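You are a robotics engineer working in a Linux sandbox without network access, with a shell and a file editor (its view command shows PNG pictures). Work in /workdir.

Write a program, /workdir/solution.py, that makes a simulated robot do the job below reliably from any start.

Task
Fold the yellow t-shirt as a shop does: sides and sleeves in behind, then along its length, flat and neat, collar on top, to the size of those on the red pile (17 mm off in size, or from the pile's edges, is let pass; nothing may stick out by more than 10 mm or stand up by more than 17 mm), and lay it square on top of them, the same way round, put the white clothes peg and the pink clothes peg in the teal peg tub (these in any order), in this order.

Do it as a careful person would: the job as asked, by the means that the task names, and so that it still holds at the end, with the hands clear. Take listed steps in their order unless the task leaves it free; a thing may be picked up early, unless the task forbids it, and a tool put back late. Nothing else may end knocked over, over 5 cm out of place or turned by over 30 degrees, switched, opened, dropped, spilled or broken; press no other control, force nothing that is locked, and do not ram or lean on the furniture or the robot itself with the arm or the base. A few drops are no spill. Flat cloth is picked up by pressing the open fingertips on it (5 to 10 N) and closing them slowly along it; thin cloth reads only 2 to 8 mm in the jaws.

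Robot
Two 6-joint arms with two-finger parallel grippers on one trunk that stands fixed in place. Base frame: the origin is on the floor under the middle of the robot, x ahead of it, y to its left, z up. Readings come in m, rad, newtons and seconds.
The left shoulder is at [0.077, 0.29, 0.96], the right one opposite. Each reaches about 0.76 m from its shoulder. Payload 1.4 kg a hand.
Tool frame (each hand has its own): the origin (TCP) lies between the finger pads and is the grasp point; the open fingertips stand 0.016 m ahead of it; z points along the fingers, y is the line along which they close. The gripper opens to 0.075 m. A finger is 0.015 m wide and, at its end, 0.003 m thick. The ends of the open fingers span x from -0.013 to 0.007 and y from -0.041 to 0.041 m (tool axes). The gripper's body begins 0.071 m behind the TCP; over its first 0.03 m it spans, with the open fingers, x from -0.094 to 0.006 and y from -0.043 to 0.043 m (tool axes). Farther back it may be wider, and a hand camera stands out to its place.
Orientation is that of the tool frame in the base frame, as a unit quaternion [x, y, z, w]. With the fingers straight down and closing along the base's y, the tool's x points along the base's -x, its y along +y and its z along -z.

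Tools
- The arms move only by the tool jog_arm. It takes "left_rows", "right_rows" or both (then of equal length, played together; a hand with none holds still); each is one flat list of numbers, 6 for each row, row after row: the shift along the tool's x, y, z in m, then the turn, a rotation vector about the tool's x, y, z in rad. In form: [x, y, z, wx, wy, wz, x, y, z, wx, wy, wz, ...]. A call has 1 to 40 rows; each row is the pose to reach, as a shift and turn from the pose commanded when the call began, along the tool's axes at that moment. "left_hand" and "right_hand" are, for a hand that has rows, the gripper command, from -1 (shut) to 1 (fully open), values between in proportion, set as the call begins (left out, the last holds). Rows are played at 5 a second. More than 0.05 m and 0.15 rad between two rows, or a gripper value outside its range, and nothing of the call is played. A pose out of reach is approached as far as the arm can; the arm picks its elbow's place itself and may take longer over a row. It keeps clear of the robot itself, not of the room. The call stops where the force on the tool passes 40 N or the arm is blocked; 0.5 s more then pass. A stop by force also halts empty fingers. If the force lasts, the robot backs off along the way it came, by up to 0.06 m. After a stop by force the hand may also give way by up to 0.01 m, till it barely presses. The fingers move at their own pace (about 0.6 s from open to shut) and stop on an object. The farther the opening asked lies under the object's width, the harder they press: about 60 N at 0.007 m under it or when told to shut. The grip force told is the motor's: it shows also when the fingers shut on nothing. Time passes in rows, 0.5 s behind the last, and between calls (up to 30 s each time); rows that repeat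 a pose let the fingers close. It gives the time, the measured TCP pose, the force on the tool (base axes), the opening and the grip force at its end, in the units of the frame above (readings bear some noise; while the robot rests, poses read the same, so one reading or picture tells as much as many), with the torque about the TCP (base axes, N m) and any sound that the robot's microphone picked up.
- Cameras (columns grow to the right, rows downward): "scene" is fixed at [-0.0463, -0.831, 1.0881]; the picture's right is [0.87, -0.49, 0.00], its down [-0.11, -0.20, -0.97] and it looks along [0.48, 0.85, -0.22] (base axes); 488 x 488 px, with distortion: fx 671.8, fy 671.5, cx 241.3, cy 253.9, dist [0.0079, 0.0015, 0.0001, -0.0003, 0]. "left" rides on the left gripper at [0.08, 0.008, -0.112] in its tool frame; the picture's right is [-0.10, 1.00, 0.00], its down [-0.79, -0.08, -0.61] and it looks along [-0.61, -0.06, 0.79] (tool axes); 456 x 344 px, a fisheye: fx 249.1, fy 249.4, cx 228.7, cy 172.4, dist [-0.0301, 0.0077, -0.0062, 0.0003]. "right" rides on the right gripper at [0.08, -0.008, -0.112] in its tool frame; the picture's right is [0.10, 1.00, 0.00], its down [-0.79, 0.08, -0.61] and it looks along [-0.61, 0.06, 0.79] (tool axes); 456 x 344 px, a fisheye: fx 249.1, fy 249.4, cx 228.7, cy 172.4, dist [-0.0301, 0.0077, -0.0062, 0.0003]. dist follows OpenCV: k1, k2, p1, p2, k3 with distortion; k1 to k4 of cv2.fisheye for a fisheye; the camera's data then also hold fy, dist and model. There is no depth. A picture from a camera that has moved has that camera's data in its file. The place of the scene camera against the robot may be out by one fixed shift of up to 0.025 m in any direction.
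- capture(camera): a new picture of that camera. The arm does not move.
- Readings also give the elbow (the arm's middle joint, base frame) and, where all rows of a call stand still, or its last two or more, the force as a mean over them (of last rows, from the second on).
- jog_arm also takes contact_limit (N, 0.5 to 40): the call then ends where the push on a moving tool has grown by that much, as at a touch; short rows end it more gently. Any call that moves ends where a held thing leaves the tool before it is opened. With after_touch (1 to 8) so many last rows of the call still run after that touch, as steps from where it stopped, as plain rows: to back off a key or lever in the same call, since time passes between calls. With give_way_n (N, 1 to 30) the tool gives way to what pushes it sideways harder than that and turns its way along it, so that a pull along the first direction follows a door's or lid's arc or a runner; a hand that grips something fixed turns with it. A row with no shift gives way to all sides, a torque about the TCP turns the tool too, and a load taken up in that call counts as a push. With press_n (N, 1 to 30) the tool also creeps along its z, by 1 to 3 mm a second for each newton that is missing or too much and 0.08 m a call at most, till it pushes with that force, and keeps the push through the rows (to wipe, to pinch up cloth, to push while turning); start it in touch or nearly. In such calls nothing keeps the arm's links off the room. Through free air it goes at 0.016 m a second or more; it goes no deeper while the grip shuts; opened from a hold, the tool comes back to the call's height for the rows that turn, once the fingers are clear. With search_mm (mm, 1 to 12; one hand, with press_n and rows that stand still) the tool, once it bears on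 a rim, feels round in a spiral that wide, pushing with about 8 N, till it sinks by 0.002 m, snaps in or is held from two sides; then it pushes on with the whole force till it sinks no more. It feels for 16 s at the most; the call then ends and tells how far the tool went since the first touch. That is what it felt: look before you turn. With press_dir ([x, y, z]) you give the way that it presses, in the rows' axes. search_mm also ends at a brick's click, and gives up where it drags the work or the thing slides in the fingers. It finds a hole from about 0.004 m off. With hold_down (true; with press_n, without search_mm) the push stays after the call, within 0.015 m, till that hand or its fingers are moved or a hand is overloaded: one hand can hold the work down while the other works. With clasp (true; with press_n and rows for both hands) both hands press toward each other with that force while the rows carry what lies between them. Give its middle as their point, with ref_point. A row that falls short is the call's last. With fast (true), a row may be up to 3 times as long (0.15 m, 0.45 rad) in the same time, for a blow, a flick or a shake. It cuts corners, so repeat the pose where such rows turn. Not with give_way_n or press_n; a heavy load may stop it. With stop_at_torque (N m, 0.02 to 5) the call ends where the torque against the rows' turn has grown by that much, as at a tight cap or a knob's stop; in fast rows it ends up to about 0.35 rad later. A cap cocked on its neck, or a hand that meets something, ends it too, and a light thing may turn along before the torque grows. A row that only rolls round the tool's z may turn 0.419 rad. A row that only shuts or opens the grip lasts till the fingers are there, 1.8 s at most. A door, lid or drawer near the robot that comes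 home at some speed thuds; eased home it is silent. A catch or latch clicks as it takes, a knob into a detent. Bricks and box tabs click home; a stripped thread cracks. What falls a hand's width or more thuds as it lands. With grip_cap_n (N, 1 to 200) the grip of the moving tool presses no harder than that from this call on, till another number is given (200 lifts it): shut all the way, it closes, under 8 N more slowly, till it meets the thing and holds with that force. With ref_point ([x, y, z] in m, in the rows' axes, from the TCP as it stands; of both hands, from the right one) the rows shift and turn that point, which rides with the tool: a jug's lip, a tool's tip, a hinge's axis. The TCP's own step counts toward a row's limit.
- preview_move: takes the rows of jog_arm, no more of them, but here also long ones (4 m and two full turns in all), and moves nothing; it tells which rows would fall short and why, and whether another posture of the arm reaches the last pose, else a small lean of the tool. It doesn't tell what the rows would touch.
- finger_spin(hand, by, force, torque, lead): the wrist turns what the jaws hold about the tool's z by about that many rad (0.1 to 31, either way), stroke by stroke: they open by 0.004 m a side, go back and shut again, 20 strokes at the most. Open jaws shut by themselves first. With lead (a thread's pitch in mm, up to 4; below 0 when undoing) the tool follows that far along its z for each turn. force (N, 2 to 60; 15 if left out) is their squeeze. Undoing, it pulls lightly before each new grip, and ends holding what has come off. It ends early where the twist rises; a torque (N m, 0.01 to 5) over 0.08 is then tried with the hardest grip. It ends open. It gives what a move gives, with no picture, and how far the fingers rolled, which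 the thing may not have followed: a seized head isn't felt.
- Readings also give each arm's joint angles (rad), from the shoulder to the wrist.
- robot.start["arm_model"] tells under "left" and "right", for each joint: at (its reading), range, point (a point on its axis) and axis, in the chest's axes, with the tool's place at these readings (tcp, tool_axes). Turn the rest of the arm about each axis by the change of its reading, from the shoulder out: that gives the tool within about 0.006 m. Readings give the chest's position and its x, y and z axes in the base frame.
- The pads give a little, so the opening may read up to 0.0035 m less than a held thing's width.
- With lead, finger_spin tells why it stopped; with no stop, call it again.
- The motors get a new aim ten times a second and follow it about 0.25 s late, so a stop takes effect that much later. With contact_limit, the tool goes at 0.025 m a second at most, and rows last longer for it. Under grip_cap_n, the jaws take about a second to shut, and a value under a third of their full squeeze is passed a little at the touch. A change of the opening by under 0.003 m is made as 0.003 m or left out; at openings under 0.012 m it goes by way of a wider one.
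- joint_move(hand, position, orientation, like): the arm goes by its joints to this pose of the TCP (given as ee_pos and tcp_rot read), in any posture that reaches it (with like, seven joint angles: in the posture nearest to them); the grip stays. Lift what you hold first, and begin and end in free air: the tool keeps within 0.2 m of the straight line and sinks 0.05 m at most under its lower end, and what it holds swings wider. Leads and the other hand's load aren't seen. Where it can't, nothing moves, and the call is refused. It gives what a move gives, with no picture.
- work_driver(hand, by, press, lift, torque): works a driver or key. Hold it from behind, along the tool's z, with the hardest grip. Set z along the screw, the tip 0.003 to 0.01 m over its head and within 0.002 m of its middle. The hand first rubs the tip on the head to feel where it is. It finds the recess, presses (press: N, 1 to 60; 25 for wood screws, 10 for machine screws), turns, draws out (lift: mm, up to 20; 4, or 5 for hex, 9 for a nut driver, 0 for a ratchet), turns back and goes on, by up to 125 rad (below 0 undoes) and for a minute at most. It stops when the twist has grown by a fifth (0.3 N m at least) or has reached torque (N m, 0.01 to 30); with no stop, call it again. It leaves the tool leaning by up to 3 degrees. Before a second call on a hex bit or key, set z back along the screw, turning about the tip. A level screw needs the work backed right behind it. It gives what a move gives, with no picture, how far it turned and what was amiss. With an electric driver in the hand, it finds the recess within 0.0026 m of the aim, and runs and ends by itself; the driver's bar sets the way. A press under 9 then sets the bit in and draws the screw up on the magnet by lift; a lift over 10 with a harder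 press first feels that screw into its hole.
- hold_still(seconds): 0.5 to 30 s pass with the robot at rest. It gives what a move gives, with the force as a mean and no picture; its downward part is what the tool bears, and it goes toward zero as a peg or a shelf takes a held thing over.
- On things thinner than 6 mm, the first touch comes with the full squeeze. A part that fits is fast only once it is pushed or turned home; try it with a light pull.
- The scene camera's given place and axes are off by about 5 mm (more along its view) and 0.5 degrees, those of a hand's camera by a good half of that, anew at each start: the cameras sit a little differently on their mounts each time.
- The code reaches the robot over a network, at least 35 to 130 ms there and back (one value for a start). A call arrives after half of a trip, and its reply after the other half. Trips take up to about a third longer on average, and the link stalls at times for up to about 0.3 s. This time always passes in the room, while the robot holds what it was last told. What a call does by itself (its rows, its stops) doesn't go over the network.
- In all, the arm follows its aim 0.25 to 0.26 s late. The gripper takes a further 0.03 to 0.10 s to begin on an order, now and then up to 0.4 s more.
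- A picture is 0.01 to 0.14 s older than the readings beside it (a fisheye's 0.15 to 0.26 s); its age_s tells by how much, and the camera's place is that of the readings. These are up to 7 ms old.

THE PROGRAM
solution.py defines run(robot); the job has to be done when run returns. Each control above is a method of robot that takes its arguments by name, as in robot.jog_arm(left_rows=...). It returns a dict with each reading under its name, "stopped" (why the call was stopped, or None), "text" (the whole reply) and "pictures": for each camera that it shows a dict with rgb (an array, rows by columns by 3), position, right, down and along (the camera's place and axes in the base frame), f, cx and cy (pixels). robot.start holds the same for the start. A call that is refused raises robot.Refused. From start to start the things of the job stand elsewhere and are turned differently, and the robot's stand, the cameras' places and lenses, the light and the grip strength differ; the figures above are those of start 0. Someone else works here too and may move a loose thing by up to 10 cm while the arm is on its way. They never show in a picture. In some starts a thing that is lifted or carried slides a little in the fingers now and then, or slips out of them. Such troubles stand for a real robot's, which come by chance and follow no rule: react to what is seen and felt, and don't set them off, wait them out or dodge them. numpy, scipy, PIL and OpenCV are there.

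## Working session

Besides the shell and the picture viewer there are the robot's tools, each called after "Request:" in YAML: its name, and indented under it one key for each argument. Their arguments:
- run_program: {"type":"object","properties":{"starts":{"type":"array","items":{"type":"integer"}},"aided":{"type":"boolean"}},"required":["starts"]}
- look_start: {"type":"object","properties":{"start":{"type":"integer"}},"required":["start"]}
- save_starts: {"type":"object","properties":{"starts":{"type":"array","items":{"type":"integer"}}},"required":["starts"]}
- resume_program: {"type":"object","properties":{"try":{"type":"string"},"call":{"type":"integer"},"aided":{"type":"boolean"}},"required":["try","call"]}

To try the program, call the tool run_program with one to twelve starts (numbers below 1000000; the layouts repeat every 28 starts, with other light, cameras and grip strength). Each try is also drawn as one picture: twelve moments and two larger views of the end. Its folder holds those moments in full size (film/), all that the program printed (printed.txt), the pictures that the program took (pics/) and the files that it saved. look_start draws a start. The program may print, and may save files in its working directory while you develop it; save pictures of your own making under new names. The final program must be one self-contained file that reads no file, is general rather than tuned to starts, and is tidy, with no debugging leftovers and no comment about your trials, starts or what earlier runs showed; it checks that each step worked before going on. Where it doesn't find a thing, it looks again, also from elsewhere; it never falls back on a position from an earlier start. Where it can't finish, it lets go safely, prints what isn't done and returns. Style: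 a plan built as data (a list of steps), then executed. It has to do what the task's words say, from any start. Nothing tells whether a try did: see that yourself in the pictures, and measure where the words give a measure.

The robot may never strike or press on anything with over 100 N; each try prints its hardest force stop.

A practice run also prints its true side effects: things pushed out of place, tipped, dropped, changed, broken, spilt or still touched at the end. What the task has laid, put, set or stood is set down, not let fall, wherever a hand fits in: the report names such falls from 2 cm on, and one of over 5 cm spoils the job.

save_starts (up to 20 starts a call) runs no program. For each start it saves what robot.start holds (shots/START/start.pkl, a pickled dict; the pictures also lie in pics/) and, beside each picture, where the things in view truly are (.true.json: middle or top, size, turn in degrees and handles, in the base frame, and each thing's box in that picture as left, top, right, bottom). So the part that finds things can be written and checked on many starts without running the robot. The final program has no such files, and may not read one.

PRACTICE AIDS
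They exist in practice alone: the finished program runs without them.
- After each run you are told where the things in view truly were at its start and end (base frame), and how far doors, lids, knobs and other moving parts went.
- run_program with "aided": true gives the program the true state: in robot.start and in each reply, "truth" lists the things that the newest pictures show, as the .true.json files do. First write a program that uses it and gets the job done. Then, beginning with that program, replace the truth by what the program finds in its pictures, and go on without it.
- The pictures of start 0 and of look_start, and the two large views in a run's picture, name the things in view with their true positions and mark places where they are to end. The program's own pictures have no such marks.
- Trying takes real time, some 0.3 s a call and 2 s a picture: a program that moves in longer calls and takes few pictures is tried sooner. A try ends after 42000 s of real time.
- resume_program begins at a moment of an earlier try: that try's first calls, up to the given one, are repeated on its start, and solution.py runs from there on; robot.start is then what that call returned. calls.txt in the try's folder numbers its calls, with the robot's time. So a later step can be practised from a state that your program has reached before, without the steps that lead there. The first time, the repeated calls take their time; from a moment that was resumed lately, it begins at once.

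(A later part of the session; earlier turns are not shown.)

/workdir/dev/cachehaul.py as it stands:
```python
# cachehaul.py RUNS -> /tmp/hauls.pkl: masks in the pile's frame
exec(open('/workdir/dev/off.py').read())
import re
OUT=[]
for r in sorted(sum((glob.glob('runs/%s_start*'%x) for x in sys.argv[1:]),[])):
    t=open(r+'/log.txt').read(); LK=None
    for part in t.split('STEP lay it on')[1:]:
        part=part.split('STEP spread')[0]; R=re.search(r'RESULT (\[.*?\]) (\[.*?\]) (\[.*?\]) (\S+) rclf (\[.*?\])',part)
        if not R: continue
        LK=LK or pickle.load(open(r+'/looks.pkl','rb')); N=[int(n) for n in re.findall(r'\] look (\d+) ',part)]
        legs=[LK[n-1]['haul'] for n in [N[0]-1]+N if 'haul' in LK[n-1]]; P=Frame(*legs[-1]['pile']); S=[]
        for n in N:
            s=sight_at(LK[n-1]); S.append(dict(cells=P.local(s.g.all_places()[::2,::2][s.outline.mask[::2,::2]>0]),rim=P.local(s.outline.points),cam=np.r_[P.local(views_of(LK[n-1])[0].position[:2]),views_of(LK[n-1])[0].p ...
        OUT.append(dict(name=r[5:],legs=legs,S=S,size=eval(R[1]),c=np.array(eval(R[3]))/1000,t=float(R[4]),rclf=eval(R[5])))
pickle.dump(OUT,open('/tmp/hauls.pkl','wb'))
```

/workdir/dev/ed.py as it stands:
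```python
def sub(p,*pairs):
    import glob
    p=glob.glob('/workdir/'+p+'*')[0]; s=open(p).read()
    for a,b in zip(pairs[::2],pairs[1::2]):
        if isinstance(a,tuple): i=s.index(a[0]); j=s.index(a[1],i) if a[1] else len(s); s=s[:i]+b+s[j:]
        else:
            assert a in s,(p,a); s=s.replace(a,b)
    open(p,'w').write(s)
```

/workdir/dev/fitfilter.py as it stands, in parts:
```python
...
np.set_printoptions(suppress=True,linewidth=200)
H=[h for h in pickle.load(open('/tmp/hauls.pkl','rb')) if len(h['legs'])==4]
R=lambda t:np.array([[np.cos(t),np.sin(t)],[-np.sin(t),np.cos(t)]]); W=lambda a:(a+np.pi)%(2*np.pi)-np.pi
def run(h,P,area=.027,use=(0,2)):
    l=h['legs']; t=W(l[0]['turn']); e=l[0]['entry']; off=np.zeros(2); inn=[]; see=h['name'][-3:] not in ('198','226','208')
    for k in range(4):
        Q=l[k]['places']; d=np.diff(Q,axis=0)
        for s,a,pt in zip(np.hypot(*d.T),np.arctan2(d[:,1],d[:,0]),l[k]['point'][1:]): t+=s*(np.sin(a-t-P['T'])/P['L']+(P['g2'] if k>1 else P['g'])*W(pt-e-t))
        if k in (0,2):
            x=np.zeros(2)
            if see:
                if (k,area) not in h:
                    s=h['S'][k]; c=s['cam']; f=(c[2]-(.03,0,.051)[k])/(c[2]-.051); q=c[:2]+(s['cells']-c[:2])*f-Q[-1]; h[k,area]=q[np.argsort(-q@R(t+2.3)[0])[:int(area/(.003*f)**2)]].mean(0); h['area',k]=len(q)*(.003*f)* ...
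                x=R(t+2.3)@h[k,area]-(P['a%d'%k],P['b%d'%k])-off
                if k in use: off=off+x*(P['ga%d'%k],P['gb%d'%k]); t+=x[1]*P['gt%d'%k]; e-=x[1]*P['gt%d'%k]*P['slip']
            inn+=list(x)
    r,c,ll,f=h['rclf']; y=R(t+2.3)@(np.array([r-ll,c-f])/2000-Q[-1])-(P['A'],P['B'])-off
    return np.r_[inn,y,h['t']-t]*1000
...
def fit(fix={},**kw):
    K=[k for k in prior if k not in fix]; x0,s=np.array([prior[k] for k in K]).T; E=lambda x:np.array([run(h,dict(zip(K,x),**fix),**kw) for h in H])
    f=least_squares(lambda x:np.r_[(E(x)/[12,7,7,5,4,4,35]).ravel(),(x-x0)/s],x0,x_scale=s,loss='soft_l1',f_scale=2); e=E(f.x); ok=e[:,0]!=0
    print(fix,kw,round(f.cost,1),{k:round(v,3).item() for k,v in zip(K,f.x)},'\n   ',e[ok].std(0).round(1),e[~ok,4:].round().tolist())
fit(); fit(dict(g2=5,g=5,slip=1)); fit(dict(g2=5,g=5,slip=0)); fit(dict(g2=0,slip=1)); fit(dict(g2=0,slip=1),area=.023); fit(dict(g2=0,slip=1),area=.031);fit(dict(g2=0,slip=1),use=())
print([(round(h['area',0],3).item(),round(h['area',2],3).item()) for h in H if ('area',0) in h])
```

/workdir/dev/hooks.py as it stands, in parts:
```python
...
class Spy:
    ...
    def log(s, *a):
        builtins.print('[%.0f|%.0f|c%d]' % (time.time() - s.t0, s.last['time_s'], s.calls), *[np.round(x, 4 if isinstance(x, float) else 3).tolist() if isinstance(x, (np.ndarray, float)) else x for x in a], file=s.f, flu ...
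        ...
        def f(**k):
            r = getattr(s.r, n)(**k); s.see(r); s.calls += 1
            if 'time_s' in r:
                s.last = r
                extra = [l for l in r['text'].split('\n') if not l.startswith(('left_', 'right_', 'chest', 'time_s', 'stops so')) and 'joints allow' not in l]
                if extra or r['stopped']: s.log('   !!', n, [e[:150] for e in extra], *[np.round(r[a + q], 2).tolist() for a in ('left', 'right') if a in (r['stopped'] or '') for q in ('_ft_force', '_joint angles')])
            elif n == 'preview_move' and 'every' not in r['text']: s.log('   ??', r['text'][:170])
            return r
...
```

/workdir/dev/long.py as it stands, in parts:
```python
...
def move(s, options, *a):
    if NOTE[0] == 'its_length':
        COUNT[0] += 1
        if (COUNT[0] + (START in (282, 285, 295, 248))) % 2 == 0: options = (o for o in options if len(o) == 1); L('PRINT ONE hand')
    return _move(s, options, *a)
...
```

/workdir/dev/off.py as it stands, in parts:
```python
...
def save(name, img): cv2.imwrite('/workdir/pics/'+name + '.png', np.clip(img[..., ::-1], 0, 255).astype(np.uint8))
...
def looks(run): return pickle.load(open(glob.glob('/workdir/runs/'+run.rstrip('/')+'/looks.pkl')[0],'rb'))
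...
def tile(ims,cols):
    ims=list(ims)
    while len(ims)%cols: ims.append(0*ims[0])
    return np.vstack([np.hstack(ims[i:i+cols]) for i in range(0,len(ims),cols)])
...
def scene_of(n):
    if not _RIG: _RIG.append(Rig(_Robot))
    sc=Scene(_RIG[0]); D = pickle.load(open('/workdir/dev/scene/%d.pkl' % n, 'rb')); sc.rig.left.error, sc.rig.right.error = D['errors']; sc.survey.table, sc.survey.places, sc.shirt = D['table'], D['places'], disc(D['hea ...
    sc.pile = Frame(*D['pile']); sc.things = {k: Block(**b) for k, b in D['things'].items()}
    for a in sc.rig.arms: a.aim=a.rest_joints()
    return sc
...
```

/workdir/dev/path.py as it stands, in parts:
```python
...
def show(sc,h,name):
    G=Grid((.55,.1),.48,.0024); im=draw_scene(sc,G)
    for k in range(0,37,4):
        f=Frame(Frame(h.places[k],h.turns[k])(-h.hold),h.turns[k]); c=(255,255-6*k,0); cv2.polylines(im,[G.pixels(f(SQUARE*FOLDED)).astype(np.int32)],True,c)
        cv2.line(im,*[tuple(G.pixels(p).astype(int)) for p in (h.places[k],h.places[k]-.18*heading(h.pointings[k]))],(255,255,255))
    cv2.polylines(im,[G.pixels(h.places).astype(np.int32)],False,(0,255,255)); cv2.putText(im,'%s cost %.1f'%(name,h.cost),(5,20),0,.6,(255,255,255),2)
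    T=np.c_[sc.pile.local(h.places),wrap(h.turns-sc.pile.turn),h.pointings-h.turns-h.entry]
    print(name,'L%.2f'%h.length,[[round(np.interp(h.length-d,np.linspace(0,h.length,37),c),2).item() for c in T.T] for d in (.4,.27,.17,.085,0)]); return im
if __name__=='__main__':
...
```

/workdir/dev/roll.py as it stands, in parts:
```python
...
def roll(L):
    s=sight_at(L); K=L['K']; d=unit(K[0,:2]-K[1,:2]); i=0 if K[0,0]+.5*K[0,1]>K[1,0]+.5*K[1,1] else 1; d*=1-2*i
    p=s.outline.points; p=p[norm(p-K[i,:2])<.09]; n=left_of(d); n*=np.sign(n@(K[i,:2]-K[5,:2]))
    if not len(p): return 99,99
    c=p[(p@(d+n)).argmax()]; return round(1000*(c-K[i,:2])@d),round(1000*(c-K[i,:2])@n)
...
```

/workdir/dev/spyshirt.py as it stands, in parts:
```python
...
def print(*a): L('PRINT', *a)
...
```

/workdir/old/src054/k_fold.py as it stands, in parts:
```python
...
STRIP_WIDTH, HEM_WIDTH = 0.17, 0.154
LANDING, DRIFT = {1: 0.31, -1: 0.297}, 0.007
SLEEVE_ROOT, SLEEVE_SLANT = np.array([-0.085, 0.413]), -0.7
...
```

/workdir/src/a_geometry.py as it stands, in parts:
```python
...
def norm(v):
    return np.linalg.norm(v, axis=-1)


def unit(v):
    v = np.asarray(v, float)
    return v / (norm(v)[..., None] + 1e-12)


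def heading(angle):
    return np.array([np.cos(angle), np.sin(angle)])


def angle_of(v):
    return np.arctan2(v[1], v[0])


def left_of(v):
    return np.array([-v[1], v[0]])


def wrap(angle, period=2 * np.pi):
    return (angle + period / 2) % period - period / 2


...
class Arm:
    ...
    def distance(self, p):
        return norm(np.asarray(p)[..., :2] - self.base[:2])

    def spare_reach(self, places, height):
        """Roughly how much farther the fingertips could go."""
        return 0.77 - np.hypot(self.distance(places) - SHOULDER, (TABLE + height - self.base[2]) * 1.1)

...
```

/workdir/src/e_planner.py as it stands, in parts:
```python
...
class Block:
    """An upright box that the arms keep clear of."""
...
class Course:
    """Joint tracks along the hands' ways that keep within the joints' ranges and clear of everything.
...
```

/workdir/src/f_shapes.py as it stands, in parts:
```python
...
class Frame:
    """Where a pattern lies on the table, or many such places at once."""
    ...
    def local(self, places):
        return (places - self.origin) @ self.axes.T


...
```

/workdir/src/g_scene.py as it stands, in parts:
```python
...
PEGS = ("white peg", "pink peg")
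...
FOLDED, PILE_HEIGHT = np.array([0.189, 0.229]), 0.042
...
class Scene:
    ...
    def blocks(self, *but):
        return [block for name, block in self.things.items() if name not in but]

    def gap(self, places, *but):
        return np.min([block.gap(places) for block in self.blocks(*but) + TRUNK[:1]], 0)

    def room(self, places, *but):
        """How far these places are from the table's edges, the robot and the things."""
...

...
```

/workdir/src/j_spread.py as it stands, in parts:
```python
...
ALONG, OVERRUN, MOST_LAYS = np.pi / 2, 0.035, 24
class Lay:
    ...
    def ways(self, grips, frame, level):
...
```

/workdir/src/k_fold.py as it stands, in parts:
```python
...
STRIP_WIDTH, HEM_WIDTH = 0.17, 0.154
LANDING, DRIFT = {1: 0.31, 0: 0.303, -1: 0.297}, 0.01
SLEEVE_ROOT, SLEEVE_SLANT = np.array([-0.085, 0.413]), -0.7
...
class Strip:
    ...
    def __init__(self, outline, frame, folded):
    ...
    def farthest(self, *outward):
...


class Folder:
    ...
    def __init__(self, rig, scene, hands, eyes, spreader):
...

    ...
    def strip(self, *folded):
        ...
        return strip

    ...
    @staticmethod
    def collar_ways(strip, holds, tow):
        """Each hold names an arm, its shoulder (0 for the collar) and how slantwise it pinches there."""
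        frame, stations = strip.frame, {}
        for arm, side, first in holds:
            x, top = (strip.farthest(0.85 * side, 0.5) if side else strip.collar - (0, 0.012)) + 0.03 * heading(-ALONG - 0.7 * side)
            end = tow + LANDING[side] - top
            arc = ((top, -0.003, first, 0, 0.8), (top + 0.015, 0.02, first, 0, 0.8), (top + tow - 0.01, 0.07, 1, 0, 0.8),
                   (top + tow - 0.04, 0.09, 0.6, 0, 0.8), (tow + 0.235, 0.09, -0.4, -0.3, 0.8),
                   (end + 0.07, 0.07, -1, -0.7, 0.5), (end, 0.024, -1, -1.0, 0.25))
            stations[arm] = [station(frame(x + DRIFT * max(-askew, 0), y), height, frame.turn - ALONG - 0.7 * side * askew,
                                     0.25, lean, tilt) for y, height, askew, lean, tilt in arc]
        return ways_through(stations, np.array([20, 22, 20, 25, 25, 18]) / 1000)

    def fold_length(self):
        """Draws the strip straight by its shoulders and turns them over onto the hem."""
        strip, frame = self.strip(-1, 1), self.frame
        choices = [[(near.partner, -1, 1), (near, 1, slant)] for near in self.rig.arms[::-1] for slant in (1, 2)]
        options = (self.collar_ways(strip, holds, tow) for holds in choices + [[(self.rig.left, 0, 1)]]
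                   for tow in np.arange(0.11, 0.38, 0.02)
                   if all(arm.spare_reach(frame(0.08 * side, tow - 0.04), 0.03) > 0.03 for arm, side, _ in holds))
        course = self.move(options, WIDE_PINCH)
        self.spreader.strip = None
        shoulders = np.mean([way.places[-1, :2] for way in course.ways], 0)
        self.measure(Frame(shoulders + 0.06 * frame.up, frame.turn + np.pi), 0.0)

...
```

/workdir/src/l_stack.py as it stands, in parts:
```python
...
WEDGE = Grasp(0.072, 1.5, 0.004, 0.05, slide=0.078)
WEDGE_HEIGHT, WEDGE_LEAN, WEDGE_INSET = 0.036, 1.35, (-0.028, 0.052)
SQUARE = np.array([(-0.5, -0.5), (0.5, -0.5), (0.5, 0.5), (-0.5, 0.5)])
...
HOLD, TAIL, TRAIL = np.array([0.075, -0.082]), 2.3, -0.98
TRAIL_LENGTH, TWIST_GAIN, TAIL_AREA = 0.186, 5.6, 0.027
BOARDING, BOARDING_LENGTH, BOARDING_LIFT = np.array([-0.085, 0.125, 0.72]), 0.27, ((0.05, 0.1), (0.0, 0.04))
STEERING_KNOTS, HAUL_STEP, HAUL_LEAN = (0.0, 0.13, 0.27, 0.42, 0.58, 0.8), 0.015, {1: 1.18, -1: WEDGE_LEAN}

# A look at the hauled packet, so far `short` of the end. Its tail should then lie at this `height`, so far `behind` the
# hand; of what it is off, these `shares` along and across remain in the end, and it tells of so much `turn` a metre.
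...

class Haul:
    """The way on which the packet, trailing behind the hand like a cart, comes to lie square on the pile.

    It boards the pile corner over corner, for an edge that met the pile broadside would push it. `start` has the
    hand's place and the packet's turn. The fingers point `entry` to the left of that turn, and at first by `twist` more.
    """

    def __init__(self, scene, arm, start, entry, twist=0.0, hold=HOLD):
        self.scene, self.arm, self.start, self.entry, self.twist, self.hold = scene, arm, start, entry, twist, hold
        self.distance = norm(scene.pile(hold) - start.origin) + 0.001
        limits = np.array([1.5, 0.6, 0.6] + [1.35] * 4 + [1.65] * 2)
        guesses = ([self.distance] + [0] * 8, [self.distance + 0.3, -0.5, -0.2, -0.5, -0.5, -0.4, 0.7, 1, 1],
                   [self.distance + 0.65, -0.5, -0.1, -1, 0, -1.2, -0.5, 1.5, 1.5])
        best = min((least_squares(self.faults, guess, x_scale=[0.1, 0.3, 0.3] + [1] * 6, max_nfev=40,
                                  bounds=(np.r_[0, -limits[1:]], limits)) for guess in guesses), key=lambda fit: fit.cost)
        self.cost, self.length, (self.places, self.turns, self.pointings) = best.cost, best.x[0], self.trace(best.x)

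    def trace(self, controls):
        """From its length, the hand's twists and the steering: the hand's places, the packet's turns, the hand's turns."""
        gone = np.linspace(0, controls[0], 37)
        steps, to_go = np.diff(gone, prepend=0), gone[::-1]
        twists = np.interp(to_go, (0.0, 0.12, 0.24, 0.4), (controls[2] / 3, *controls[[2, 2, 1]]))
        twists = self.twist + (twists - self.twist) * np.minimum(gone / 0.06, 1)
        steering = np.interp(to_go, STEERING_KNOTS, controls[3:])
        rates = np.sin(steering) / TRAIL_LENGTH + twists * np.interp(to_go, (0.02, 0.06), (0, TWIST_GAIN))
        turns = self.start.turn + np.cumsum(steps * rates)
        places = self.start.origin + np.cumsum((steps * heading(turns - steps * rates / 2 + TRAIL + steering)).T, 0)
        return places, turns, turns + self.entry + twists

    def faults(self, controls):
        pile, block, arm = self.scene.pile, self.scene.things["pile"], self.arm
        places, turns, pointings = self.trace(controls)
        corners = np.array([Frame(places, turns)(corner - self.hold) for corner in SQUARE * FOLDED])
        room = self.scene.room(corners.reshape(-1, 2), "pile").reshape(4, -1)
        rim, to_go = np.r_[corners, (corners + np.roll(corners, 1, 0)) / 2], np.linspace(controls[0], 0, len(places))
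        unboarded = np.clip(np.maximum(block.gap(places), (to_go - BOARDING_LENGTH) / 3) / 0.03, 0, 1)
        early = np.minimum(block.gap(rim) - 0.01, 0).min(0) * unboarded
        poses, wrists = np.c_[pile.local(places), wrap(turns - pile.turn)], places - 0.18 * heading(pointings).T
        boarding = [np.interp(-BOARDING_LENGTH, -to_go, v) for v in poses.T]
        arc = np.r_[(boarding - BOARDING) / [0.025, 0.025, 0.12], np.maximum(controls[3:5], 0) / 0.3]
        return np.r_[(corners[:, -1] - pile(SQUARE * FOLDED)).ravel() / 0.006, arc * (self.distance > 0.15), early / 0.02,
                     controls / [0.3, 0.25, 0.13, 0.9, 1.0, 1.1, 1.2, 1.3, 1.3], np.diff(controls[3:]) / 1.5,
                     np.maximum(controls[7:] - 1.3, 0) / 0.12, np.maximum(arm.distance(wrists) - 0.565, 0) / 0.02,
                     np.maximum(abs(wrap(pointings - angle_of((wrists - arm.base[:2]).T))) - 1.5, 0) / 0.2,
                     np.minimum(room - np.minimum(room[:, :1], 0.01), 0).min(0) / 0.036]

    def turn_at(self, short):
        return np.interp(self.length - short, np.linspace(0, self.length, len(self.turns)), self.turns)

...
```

View /workdir/pics/tmp.png

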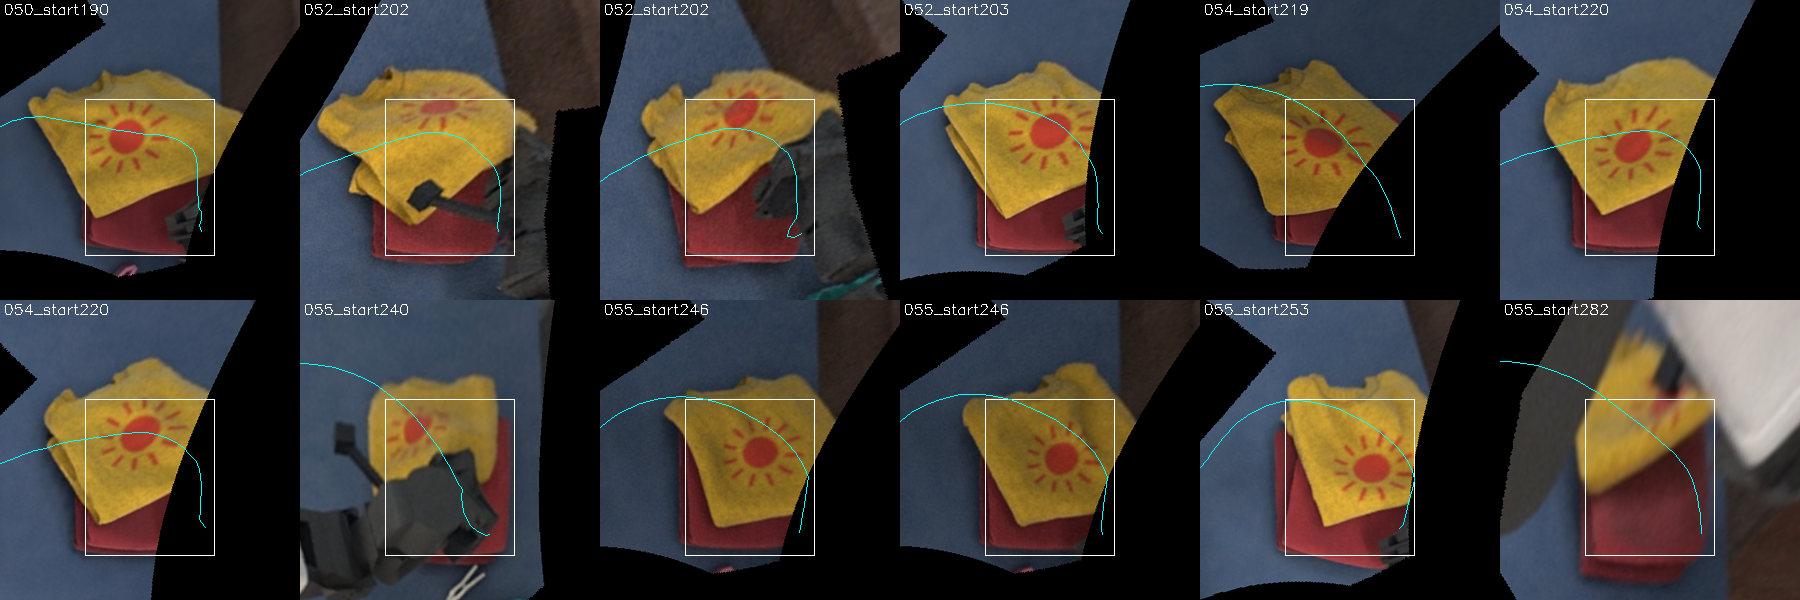

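```bash
cd /workdir
grep -A7 -m1 " haul l" runs/050_start180/log.txt | cut -c1-150; grep -A9 -m1 " haul l" runs/052_start196/log.txt | cut -c1-130;  grep -A4 -m1 " haul l" runs/055_start240/log.txt | cut -c1-130; grep -m1 packet runs/055_start240/log.txt; python3 dev/cachehaul.py 050 052 054 055; python3 - <<'E'
exec(open('/workdir/dev/ed.py').read())
sub('dev/fitfilter',"if len(h['legs'])==4]","if len(h['legs'])>=3]\nfor h in H:\n    if len(h['legs'])==3:\n        l=h['legs']; n=len(l[1]['places'])*2//3; h['legs']=[l[0],{k:l[1][k][:n+1] for k in ('places','point')},{k:l[1][k][n:] for k in ('places','point')},l[2]]; h['S'].insert(1,None)",
"('198','226','208')","('198','226','208','240','282')",
("fit(); fit(dict(g2=5",None),"""for fx in (dict(),dict(g2=0,slip=1),dict(g2=0,slip=1,T=-.9),dict(g2=0,slip=1,T=-.85)): P=fit(fx)
P=fit(dict(g2=0,slip=1,gt2=0))
for h in H: print(h['name'][-3:],run(h,P).round().astype(int),round(h['t'],2),round(h['legs'][0]['entry']-1.571,2),h['legs'][0]['places'][-1].round(2),h['rclf'],h['size'])
""","e[~ok,4:].round().tolist())","e[~ok,4:].round().tolist()); return dict(zip(K,f.x),**fix)")
E
python3 dev/fitfilter.py
```

```text
[1428|440|c296]   haul l -0.35 cost 11.4 from [-269, -216] 1.53 tw [0.0, -0.6] expect [-3, 4] 0.0 end [71, -62] 0.0
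[1428|440|c296]   course l 76 200 1.1 
[1468|449|c301]   open from [2.4]
[1490|453|c303]   pinch False [0.0] [[-49.0, -78.0, 78.0]]
[1490|453|c303] PRINT lay it on the pile: the fingers did not get hold of the shirt
[1490|453|c303] STEP lay it on the pile
[1496|461|c310]   packet [0.179, 0.224] [0.614, -0.068] 4.5643
[1501|467|c315] look 11 the_pile 0.043 [0.376, 0.305] h39
[3389|899|c523]   haul l -0.35 cost 6.6 from [-430, -20] 1.8 tw [-0.0, -0.49] expect [-4, 0] 0.001 end [68, -54] 0.001
[3389|899|c523]   course l 64 872 17.8 l:gap1@16=1 l:px@7=1 l:py@7=1
[3389|899|c523]   haul l -0.1 cost 8.1 from [-430, -20] 1.8 tw [-0.0, -0.55] expect [-4, -1] -0.005 end [67, -54] -0.005
[3389|899|c523]   course l 62 628 1.7 
[3438|908|c528]   pinch True [8.5] [[-2.0, -1.0, 4.0]]
[3438|908|c528]   haul l -0.57 cost 6.2 from [-431, -20] 1.8 tw [0.0, -0.42] expect [-48, 62] 0.232 end [68, -54] 0.001
[3438|908|c528]   course l 46 451 17.5 l:gap1@19=1 l:gap2@0=0 l:pz@19=0
[3438|908|c528]   open from [8.5]
[3473|913|c530] PRINT lay it on the pile: the folded shirt could not be drawn onto the pile
[3473|913|c530] STEP spread the shirt
[1794|487|c307]   haul l -0.35 cost 26.2 from [-362, -109] 0.82 tw [0.0, -0.53, -0.46] expect [746] -0.024 end [70, -84] -0.024
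[1794|487|c307]   course l 69 217 1.6 
[1835|496|c312]   pinch True [6.8] [[-2.0, -0.0, -2.0]]
[1836|496|c312]   haul l -0.4 cost 23.0 from [-362, -109] 0.82 tw [0.0, -0.51, -0.44] expect [752] -0.026 end [71, -84] -0.02
[2048|507|c314]   follow True [6.8] [[2.0, 5.0, 4.0]]
[108|109|c92]   packet [0.191, 0.222] [0.728, 0.05] 5.4539
{} {} 103.0 {'L': 0.185, 'T': -1.001, 'g': 5.918, 'g2': 0.156, 'a0': 0.12, 'b0': -0.0, 'a2': 0.14, 'b2': -0.001, 'A': 0.108, 'B': 0.001, 'ga0': 0.246, 'gb0': 0.363, 'gt0': 1.712, 'ga2': 0.739, 'gb2': 0.231, 'gt2': -0.09, 'slip': 0.527} 
    [12.3 11.9  8.6  4.7  4.2  4.6 45.4] [[4.0, 1.0, 40.0], [12.0, -6.0, 44.0], [-11.0, 0.0, -14.0], [-17.0, -7.0, 31.0], [0.0, 4.0, -120.0]]
{'g2': 0, 'slip': 1} {} 102.4 {'L': 0.186, 'T': -0.997, 'g': 5.936, 'a0': 0.12, 'b0': 0.0, 'a2': 0.14, 'b2': -0.001, 'A': 0.108, 'B': 0.001, 'ga0': 0.245, 'gb0': 0.354, 'gt0': 1.509, 'ga2': 0.739, 'gb2': 0.235, 'gt2': -0.134} 
    [12.3 11.9  8.6  4.7  4.2  4.6 44.6] [[4.0, 1.0, 40.0], [12.0, -6.0, 45.0], [-11.0, 0.0, -17.0], [-17.0, -7.0, 33.0], [0.0, 5.0, -119.0]]
{'g2': 0, 'slip': 1, 'T': -0.9} {} 106.8 {'L': 0.195, 'g': 4.365, 'a0': 0.12, 'b0': -0.001, 'a2': 0.14, 'b2': -0.001, 'A': 0.108, 'B': 0.001, 'ga0': 0.248, 'gb0': 0.354, 'gt0': 2.308, 'ga2': 0.738, 'gb2': 0.251, 'gt2': 0.843} 
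    [12.3 12.1  8.6  5.1  4.2  4.8 48.8] [[4.0, -2.0, 23.0], [12.0, -5.0, 62.0], [-11.0, 4.0, 29.0], [-17.0, -8.0, 34.0], [0.0, 6.0, -102.0]]
{'g2': 0, 'slip': 1, 'T': -0.85} {} 111.7 {'L': 0.202, 'g': 3.791, 'a0': 0.12, 'b0': -0.002, 'a2': 0.14, 'b2': -0.001, 'A': 0.108, 'B': 0.001, 'ga0': 0.249, 'gb0': 0.342, 'gt0': 2.919, 'ga2': 0.737, 'gb2': 0.25, 'gt2': 1.581} 
    [12.2 12.4  8.6  5.5  4.2  4.9 51.4] [[4.0, -3.0, 11.0], [12.0, -4.0, 67.0], [-12.0, 6.0, 51.0], [-17.0, -8.0, 37.0], [-0.0, 6.0, -95.0]]
{'g2': 0, 'slip': 1, 'gt2': 0} {} 102.0 {'L': 0.186, 'T': -0.997, 'g': 5.93, 'a0': 0.12, 'b0': 0.0, 'a2': 0.14, 'b2': -0.001, 'A': 0.108, 'B': 0.001, 'ga0': 0.245, 'gb0': 0.353, 'gt0': 1.534, 'ga2': 0.739, 'gb2': 0.229} 
    [12.3 11.9  8.6  4.7  4.2  4.6 44.7] [[4.0, 1.0, 40.0], [12.0, -6.0, 45.0], [-11.0, 0.0, -16.0], [-17.0, -7.0, 33.0], [0.0, 5.0, -119.0]]
198 [ 0  0  0  0  4  1 40] 0.04 -0.33 [0.05 0.04] [3, 12, 26, 2] [198, 229]
199 [20  7 16  4 -1  2 24] 0.04 -0.09 [0.02 0.01] [0, 1, 12, 6] [196, 232]
200 [-21   5   2  -3   7   2   5] -0.0 0.15 [0.05 0.02] [-12, -4, 8, 7] [176, 225]
200 [-23  -4  -3  -6   4   0  20] -0.02 0.17 [0.06 0.02] [-8, 4, 8, 14] [176, 239]
202 [ 15   0 -11   4   3  -5 -29] -0.03 -0.6 [0.05 0.03] [8, 4, 4, 0] [181, 229]
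202 [ -4  -4  -5  -1   6  -2 -83] -0.04 -0.09 [0.06 0.03] [4, 5, 1, 7] [186, 232]
203 [ 3  2 -2  3  3  3 44] 0.05 -0.09 [0.06 0.02] [4, -6, 4, 2] [189, 224]
207 [ 19   1  11   7   3   1 -13] 0.06 -0.09 [0.02 0.01] [5, -3, 17, 7] [198, 229]
208 [ 0  0  0  0 12 -6 45] 0.07 -0.35 [0.03 0.03] [-3, 7, 22, -2] [178, 230]
210 [ -3  -5   4   1  -2  -3 -57] 0.04 -0.08 [0.01 0.02] [13, -5, 7, -7] [200, 214]
212 [-6 12 14 -4 -3 -3 74] 0.07 -0.14 [-0.01  0.  ] [-3, -6, 18, 13] [186, 227]
213 [  3  -2   3 -10  -3  -3   8] -0.0 -0.33 [0.01 0.02] [10, -3, 3, -2] [194, 218]
215 [-5 -4  2 -5  0  3 -8] 0.03 -0.1 [0.01 0.03] [4, 3, 6, 6] [188, 229]
215 [-16   9   1  -1  -7   5  35] 0.02 -0.1 [0.02 0.04] [-1, -15, 3, 12] [185, 221]
216 [-10  17  -4   4   5   8 -14] 0.06 0.15 [0.03 0.03] [-7, -12, 18, 2] [191, 216]
217 [ -7   7   3   4  -1  -3 -27] 0.05 0.15 [0.03 0.02] [7, -6, 12, 9] [187, 227]
219 [ 9  9  7 -1  3  2  9] 0.03 0.13 [0.03 0.01] [-8, -2, 13, 7] [187, 229]
220 [ 12  -7 -12   1  -4  -3 -80] -0.06 0.16 [0.07 0.03] [17, 6, -5, 7] [195, 230]
220 [ 12   0  -4  -2   1   0 -55] 0.01 0.16 [0.07 0.02] [8, 6, 1, -2] [194, 230]
226 [  0   0   0   0 -11   0 -16] 0.29 -0.14 [-0.02 -0.03] [20, -3, 21, 30] [210, 224]
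240 [  0   0   0   0 -17  -7  33] -0.08 -0.4 [ 0.02 -0.02] [12, 0, -10, 11] [184, 225]
246 [  4 -25   3  -2  -1  14  80] 0.05 -0.12 [ 0.08 -0.  ] [6, -1, 3, 6] [191, 230]
253 [  5 -35 -20  10  -9  -5  21] -0.01 -0.1 [ 0.1 -0. ] [25, -2, -32, -3] [175, 208]
282 [   0    0    0    0    0    5 -119] -0.14 -0.33 [0.06 0.  ] [9, 3, 7, 9] [197, 214]
```

```bash
cd /workdir && cat > dev/lever.py <<'E'
exec(open('/workdir/dev/off.py').read())
import re
B=Block((0,0),0,FOLDED/2,1)
def levers(Q,T):
    C=Frame(Q,T)(-HOLD); d=unit(np.gradient(C,axis=0)); lev=-(C[:,0]*d[:,1]-C[:,1]*d[:,0]); g=np.minimum.accumulate(B.gap(C)); F=Frame(Q,T)(SQUARE[0]*FOLDED-HOLD)
    return 'lever %s turn %s'%((np.interp([-.04,0,.04],-g,lev)*1000).round().astype(int),np.interp([-.08,-.04,0],-g,T).round(2))
if __name__=='__main__':
 for r in sorted(glob.glob('runs/05[0245-9]_start*')):
    t=open(r+'/log.txt').read(); LK=None
    for part in t.split('STEP lay it on')[1:]:
        part=part.split('STEP spread')[0]
        if ' seen ' not in part: continue
        LK=LK or pickle.load(open(r+'/looks.pkl','rb')); N=[int(n) for n in re.findall(r'\] look (\d+) ',part)]
        l=[LK[n-1]['haul'] for n in [N[0]-1]+N if 'haul' in LK[n-1]]
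        if not l: continue
        l=l[0]; Q=l['places']; T=[wrap(l['turn'])]; d=np.diff(Q,axis=0)
        for s,a,pt in zip(norm(d),angle_of(d.T),l['point'][1:]): T.append(T[-1]+s*(np.sin(a-T[-1]+1)/.186+5.9*wrap(pt-l['entry']-T[-1])))
        a,b=(LK[n-1]['truth'].get('folded red t-shirt') for n in (N[0]-1,N[-1])); print(r[-3:],int(r[-3:])%28,levers(Q,np.array(T)),round(b['yaw']-a['yaw'],1))
E
python3 dev/lever.py
```

```text
176 8 lever [71 48 38] turn [0.62 0.55 0.48] 0.0
177 9 lever [79 53 29] turn [0.68 0.6  0.51] 0.0
185 17 lever [49 32 30] turn [0.45 0.37 0.28] 0.0
189 21 lever [53 37 28] turn [0.51 0.43 0.37] 0.0
190 22 lever [85 76 55] turn [0.69 0.63 0.62] -8.0
191 23 lever [72 49 33] turn [0.57 0.5  0.41] 0.0
198 2 lever [100  76  57] turn [0.87 0.77 0.64] 0.0
199 3 lever [40 18 13] turn [0.51 0.4  0.28] 0.0
200 4 lever [83 56 25] turn [0.78 0.7  0.61] 0.0
200 4 lever [85 59 28] turn [0.78 0.7  0.62] 0.0
202 6 lever [96 69 47] turn [0.89 0.83 0.7 ] -16.0
202 6 lever [99 73 50] turn [0.95 0.87 0.75] -3.0
203 7 lever [93 66 35] turn [0.88 0.78 0.66] 0.0
207 11 lever [49 24 19] turn [0.46 0.37 0.29] 0.0
208 12 lever [68 41 32] turn [0.67 0.57 0.45] 0.0
210 14 lever [50 28 25] turn [0.48 0.38 0.27] 0.0
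212 16 lever [67 53 53] turn [0.45 0.41 0.38] 0.0
213 17 lever [44 30 26] turn [0.44 0.37 0.29] 0.0
215 19 lever [38 18 16] turn [0.51 0.42 0.31] 0.0
215 19 lever [63 42 36] turn [0.54 0.47 0.4 ] 0.0
216 20 lever [56 36 27] turn [0.52 0.43 0.36] 0.0
217 21 lever [43 32 21] turn [0.48 0.38 0.35] 0.0
219 23 lever [46 22 12] turn [0.55 0.46 0.35] 0.0
220 24 lever [99 77 52] turn [0.86 0.81 0.74] 0.0
220 24 lever [94 72 48] turn [0.86 0.8  0.73] -1.0
226 2 lever [-20 -30 -30] turn [ 0.52  0.11 -0.07] 0.0
240 16 lever [56 31 11] turn [0.44 0.28 0.11] 0.0
246 22 lever [84 66 45] turn [0.94 0.83 0.72] 0.0
246 22 lever [81 63 45] turn [0.92 0.81 0.69] 0.0
253 1 lever [90 69 53] turn [1.14 0.99 0.84] -15.0
282 2 lever [60 48 31] turn [0.64 0.53 0.43] 0.0
```

```bash
cd /workdir && python3 - <<'E'
exec(open('dev/ed.py').read())
sub('src/k',"{1: 0.31, 0: 0.303, -1: 0.297}","{1: 0.31, -1: 0.297}",
("    def collar_ways(strip","            end = tow"),'''    def collar_ways(strip, near, tow, slant):
        frame, stations = strip.frame, {}
        for arm, side, first in ((near.partner, -1, 1), (near, 1, slant)):
            x, top = strip.farthest(0.85 * side, 0.5) + 0.03 * heading(-ALONG - 0.7 * side)
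''',
("        choices = [[(near.partner","        course = self.move(options, WIDE"),'''        options = (self.collar_ways(strip, near, tow, slant) for near in self.rig.arms[::-1] for slant in (1, 2)
                   for tow in np.arange(0.11, 0.38, 0.02) if near.spare_reach(frame(0.08, tow - 0.04), 0.03) > 0.03)
''')
sub('src/l',("BOARDING, BOARDING_LENGTH","# A look at the"),"""STEERING_KNOTS, BOARDING_LIFT = (0.0, 0.1, 0.2, 0.29, 0.38, 0.47, 0.6, 0.8), ((0.05, 0.1), (0.0, 0.04))
HAUL_STEP, HAUL_LEAN = 0.015, {1: 1.18, -1: WEDGE_LEAN}

""",
("    It boards the pile corner","    def __init__(self, scene, arm, start"),'''    As it boards, it heads for the pile's middle, for a pull off the middle would turn the topmost shirt. `start` has the
    hand's place and the packet's turn. The fingers point `entry` to the left of that turn, and at first by `twist` more.
    """

''',
("        self.distance = norm(scene","        self.cost, self.length"),"""        distance, limits = norm(scene.pile(hold) - start.origin) + 0.001, np.array([1.5, 0.6, 0.6] + [1.35] * 6 + [1.65] * 2)
        guesses = ([distance] + [0] * 10, [distance + 0.25, -0.5, -0.2, -0.8, -0.3, 0, -1, -1, 0.7, 1, 1],
                   [distance + 0.65, -0.5, -0.1, -0.8, 0, -0.3, -0.6, -0.6, 0, 1.5, 1.5])
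        best = min((least_squares(self.faults, guess, x_scale=[0.1, 0.3, 0.3] + [1] * 8, max_nfev=50,
                                  bounds=(np.r_[0, -limits[1:]], limits)) for guess in guesses), key=lambda fit: fit.cost)
""",
"(0.0, 0.12, 0.24, 0.4), (controls[2] / 3, *controls[[2, 2, 1]])","(0.0, 0.15, 0.3), (controls[2] / 3, controls[2], controls[1])",
("        unboarded = np.clip","    def turn_at"),"""        early = np.minimum(block.gap(rim) - 0.01, 0).min(0) * np.clip(block.gap(places) / 0.03, 0, 1)
        centres, wrists = corners.mean(0), places - 0.18 * heading(pointings).T
        levers = (left_of((centres - pile.origin).T).T * unit(np.gradient(centres, axis=0) + 1e-9)).sum(1)
        boarding = np.exp(-(block.gap(centres) / 0.03)**2)
        return np.r_[(corners[:, -1] - pile(SQUARE * FOLDED)).ravel() / 0.006, early / 0.02,
                     boarding * excess(abs(levers), 0.03) / 0.008, boarding * excess(wrap(turns - pile.turn), 0.55) / 0.2,
                     controls / [0.3, 0.25, 0.13, 1.0, 1.1, 1.3, 1.4, 1.5, 1.5, 1.3, 1.3], np.diff(controls[3:]) / 1.5,
                     excess(controls[-2:], 1.3) / 0.12, excess(arm.distance(wrists), 0.565) / 0.02,
                     excess(abs(wrap(pointings - angle_of((wrists - arm.base[:2]).T))), 1.5) / 0.2,
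                     np.minimum(room - np.minimum(room[:, :1], 0.01), 0).min(0) / 0.036]

""","        rim, to_go = np.r_[corners, (corners + np.roll(corners, 1, 0)) / 2], np.linspace(controls[0], 0, len(places))","        rim = np.r_[corners, (corners + np.roll(corners, 1, 0)) / 2]",
"class Haul:","def excess(values, limit):\n    return np.maximum(values - limit, 0)\n\n\nclass Haul:")
sub('dev/path',("if __name__",None),"""if __name__=='__main__':
  ims=[]; exec(open('/workdir/dev/lever.py').read().split('if __name__')[0].split('import re')[1])
  for a in sys.argv[1:]:
    n=int(a[:-1]); arm='lr'.index(a[-1]); sc=scene_of(n); [sc.things.pop(p,0) for p in PEGS]; k=n%28; o,t=((.32,.33),0) if k in (2,5,18) else ((.27,.31),.14) if k==15 else ((.31,.31),.15) if k in (11,13,14,16,17) else ((.41,.3),-.1)
    f=Frame(o,t); st=Frame(f(.066,-.063),t)
    hs=[Haul(sc,sc.rig.arms[arm],st,ALONG+e) for e in ((-.35,-.55),(.15,-.1,-.35))[arm]]; hs.sort(key=lambda h:h.cost-4*h.entry); F=[]
    for h in hs:
        c=Course(h.ways(),sc.blocks(),WEDGE); F.append((round(h.entry-ALONG,2),round(h.cost,1).item(),round(c.fault,1).item()))
        if c.sound: break
    print(a,k,F,levers(sc.pile.local(h.places),wrap(h.turns-sc.pile.turn))); ims.append(show(sc,h,'  %d %s %.2f'%(n,h.arm.side[0],h.entry-ALONG)))
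  save('tmp',tile(ims,4))
""","(.4,.27,.17,.085,0)","(.27,.17,.085)")
E
python3 dev/path.py 253r 253l 202r 202l 220r 220l 246r 246l
```

```text
253r 1 [(0.15, 14.0, 1.4)] lever [79 30 33] turn [1.2  0.9  0.52]
  253 r 0.15 L0.73 [[-0.05, 0.11, 1.11, -0.55], [0.01, 0.04, 0.53, -0.37], [0.08, -0.01, 0.36, -0.23]]
253l 1 [(-0.55, 12.6, 1.6)] lever [55 33 32] turn [0.75 0.59 0.43]
  253 l -0.55 L0.85 [[-0.07, 0.1, 0.78, -0.53], [0.01, 0.04, 0.43, -0.28], [0.08, -0.01, 0.35, -0.16]]
202r 6 [(0.15, 13.1, 1.5)] lever [72 31 33] turn [0.93 0.75 0.49]
  202 r 0.15 L0.88 [[-0.06, 0.1, 0.92, -0.53], [0.01, 0.04, 0.48, -0.3], [0.08, -0.01, 0.36, -0.18]]
202l 6 [(-0.35, 128.8, 46.9), (-0.55, 129.9, 48.7)] lever [15 42 26] turn [0.02 0.05 0.15]
  202 l -0.55 L1.03 [[-0.11, -0.08, 0.08, -0.6], [-0.02, -0.07, 0.13, -0.6], [0.06, -0.03, 0.31, -0.43]]
220r 24 [(0.15, 13.3, 1.3)] lever [78 30 32] turn [1.03 0.82 0.5 ]
  220 r 0.15 L0.80 [[-0.06, 0.11, 1.0, -0.53], [0.01, 0.04, 0.5, -0.32], [0.08, -0.01, 0.36, -0.2]]
220l 24 [(-0.35, 33.4, 3.0)] lever [ 9 24 38] turn [0.41 0.26 0.2 ]
  220 l -0.35 L0.94 [[-0.1, 0.03, 0.52, -0.6], [-0.02, -0.02, 0.22, -0.6], [0.06, -0.02, 0.28, -0.43]]
246r 22 [(0.15, 9.6, 1.1)] lever [66 27 31] turn [0.9  0.67 0.43]
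  246 r 0.15 L0.70 [[-0.06, 0.12, 0.87, -0.52], [0.01, 0.04, 0.42, -0.24], [0.08, -0.01, 0.34, -0.13]]
246l 22 [(-0.55, 8.6, 1.6)] lever [52 29 30] turn [0.61 0.46 0.34]
  246 l -0.55 L0.80 [[-0.07, 0.12, 0.64, -0.48], [0.0, 0.05, 0.34, -0.18], [0.07, -0.0, 0.29, -0.08]]
```

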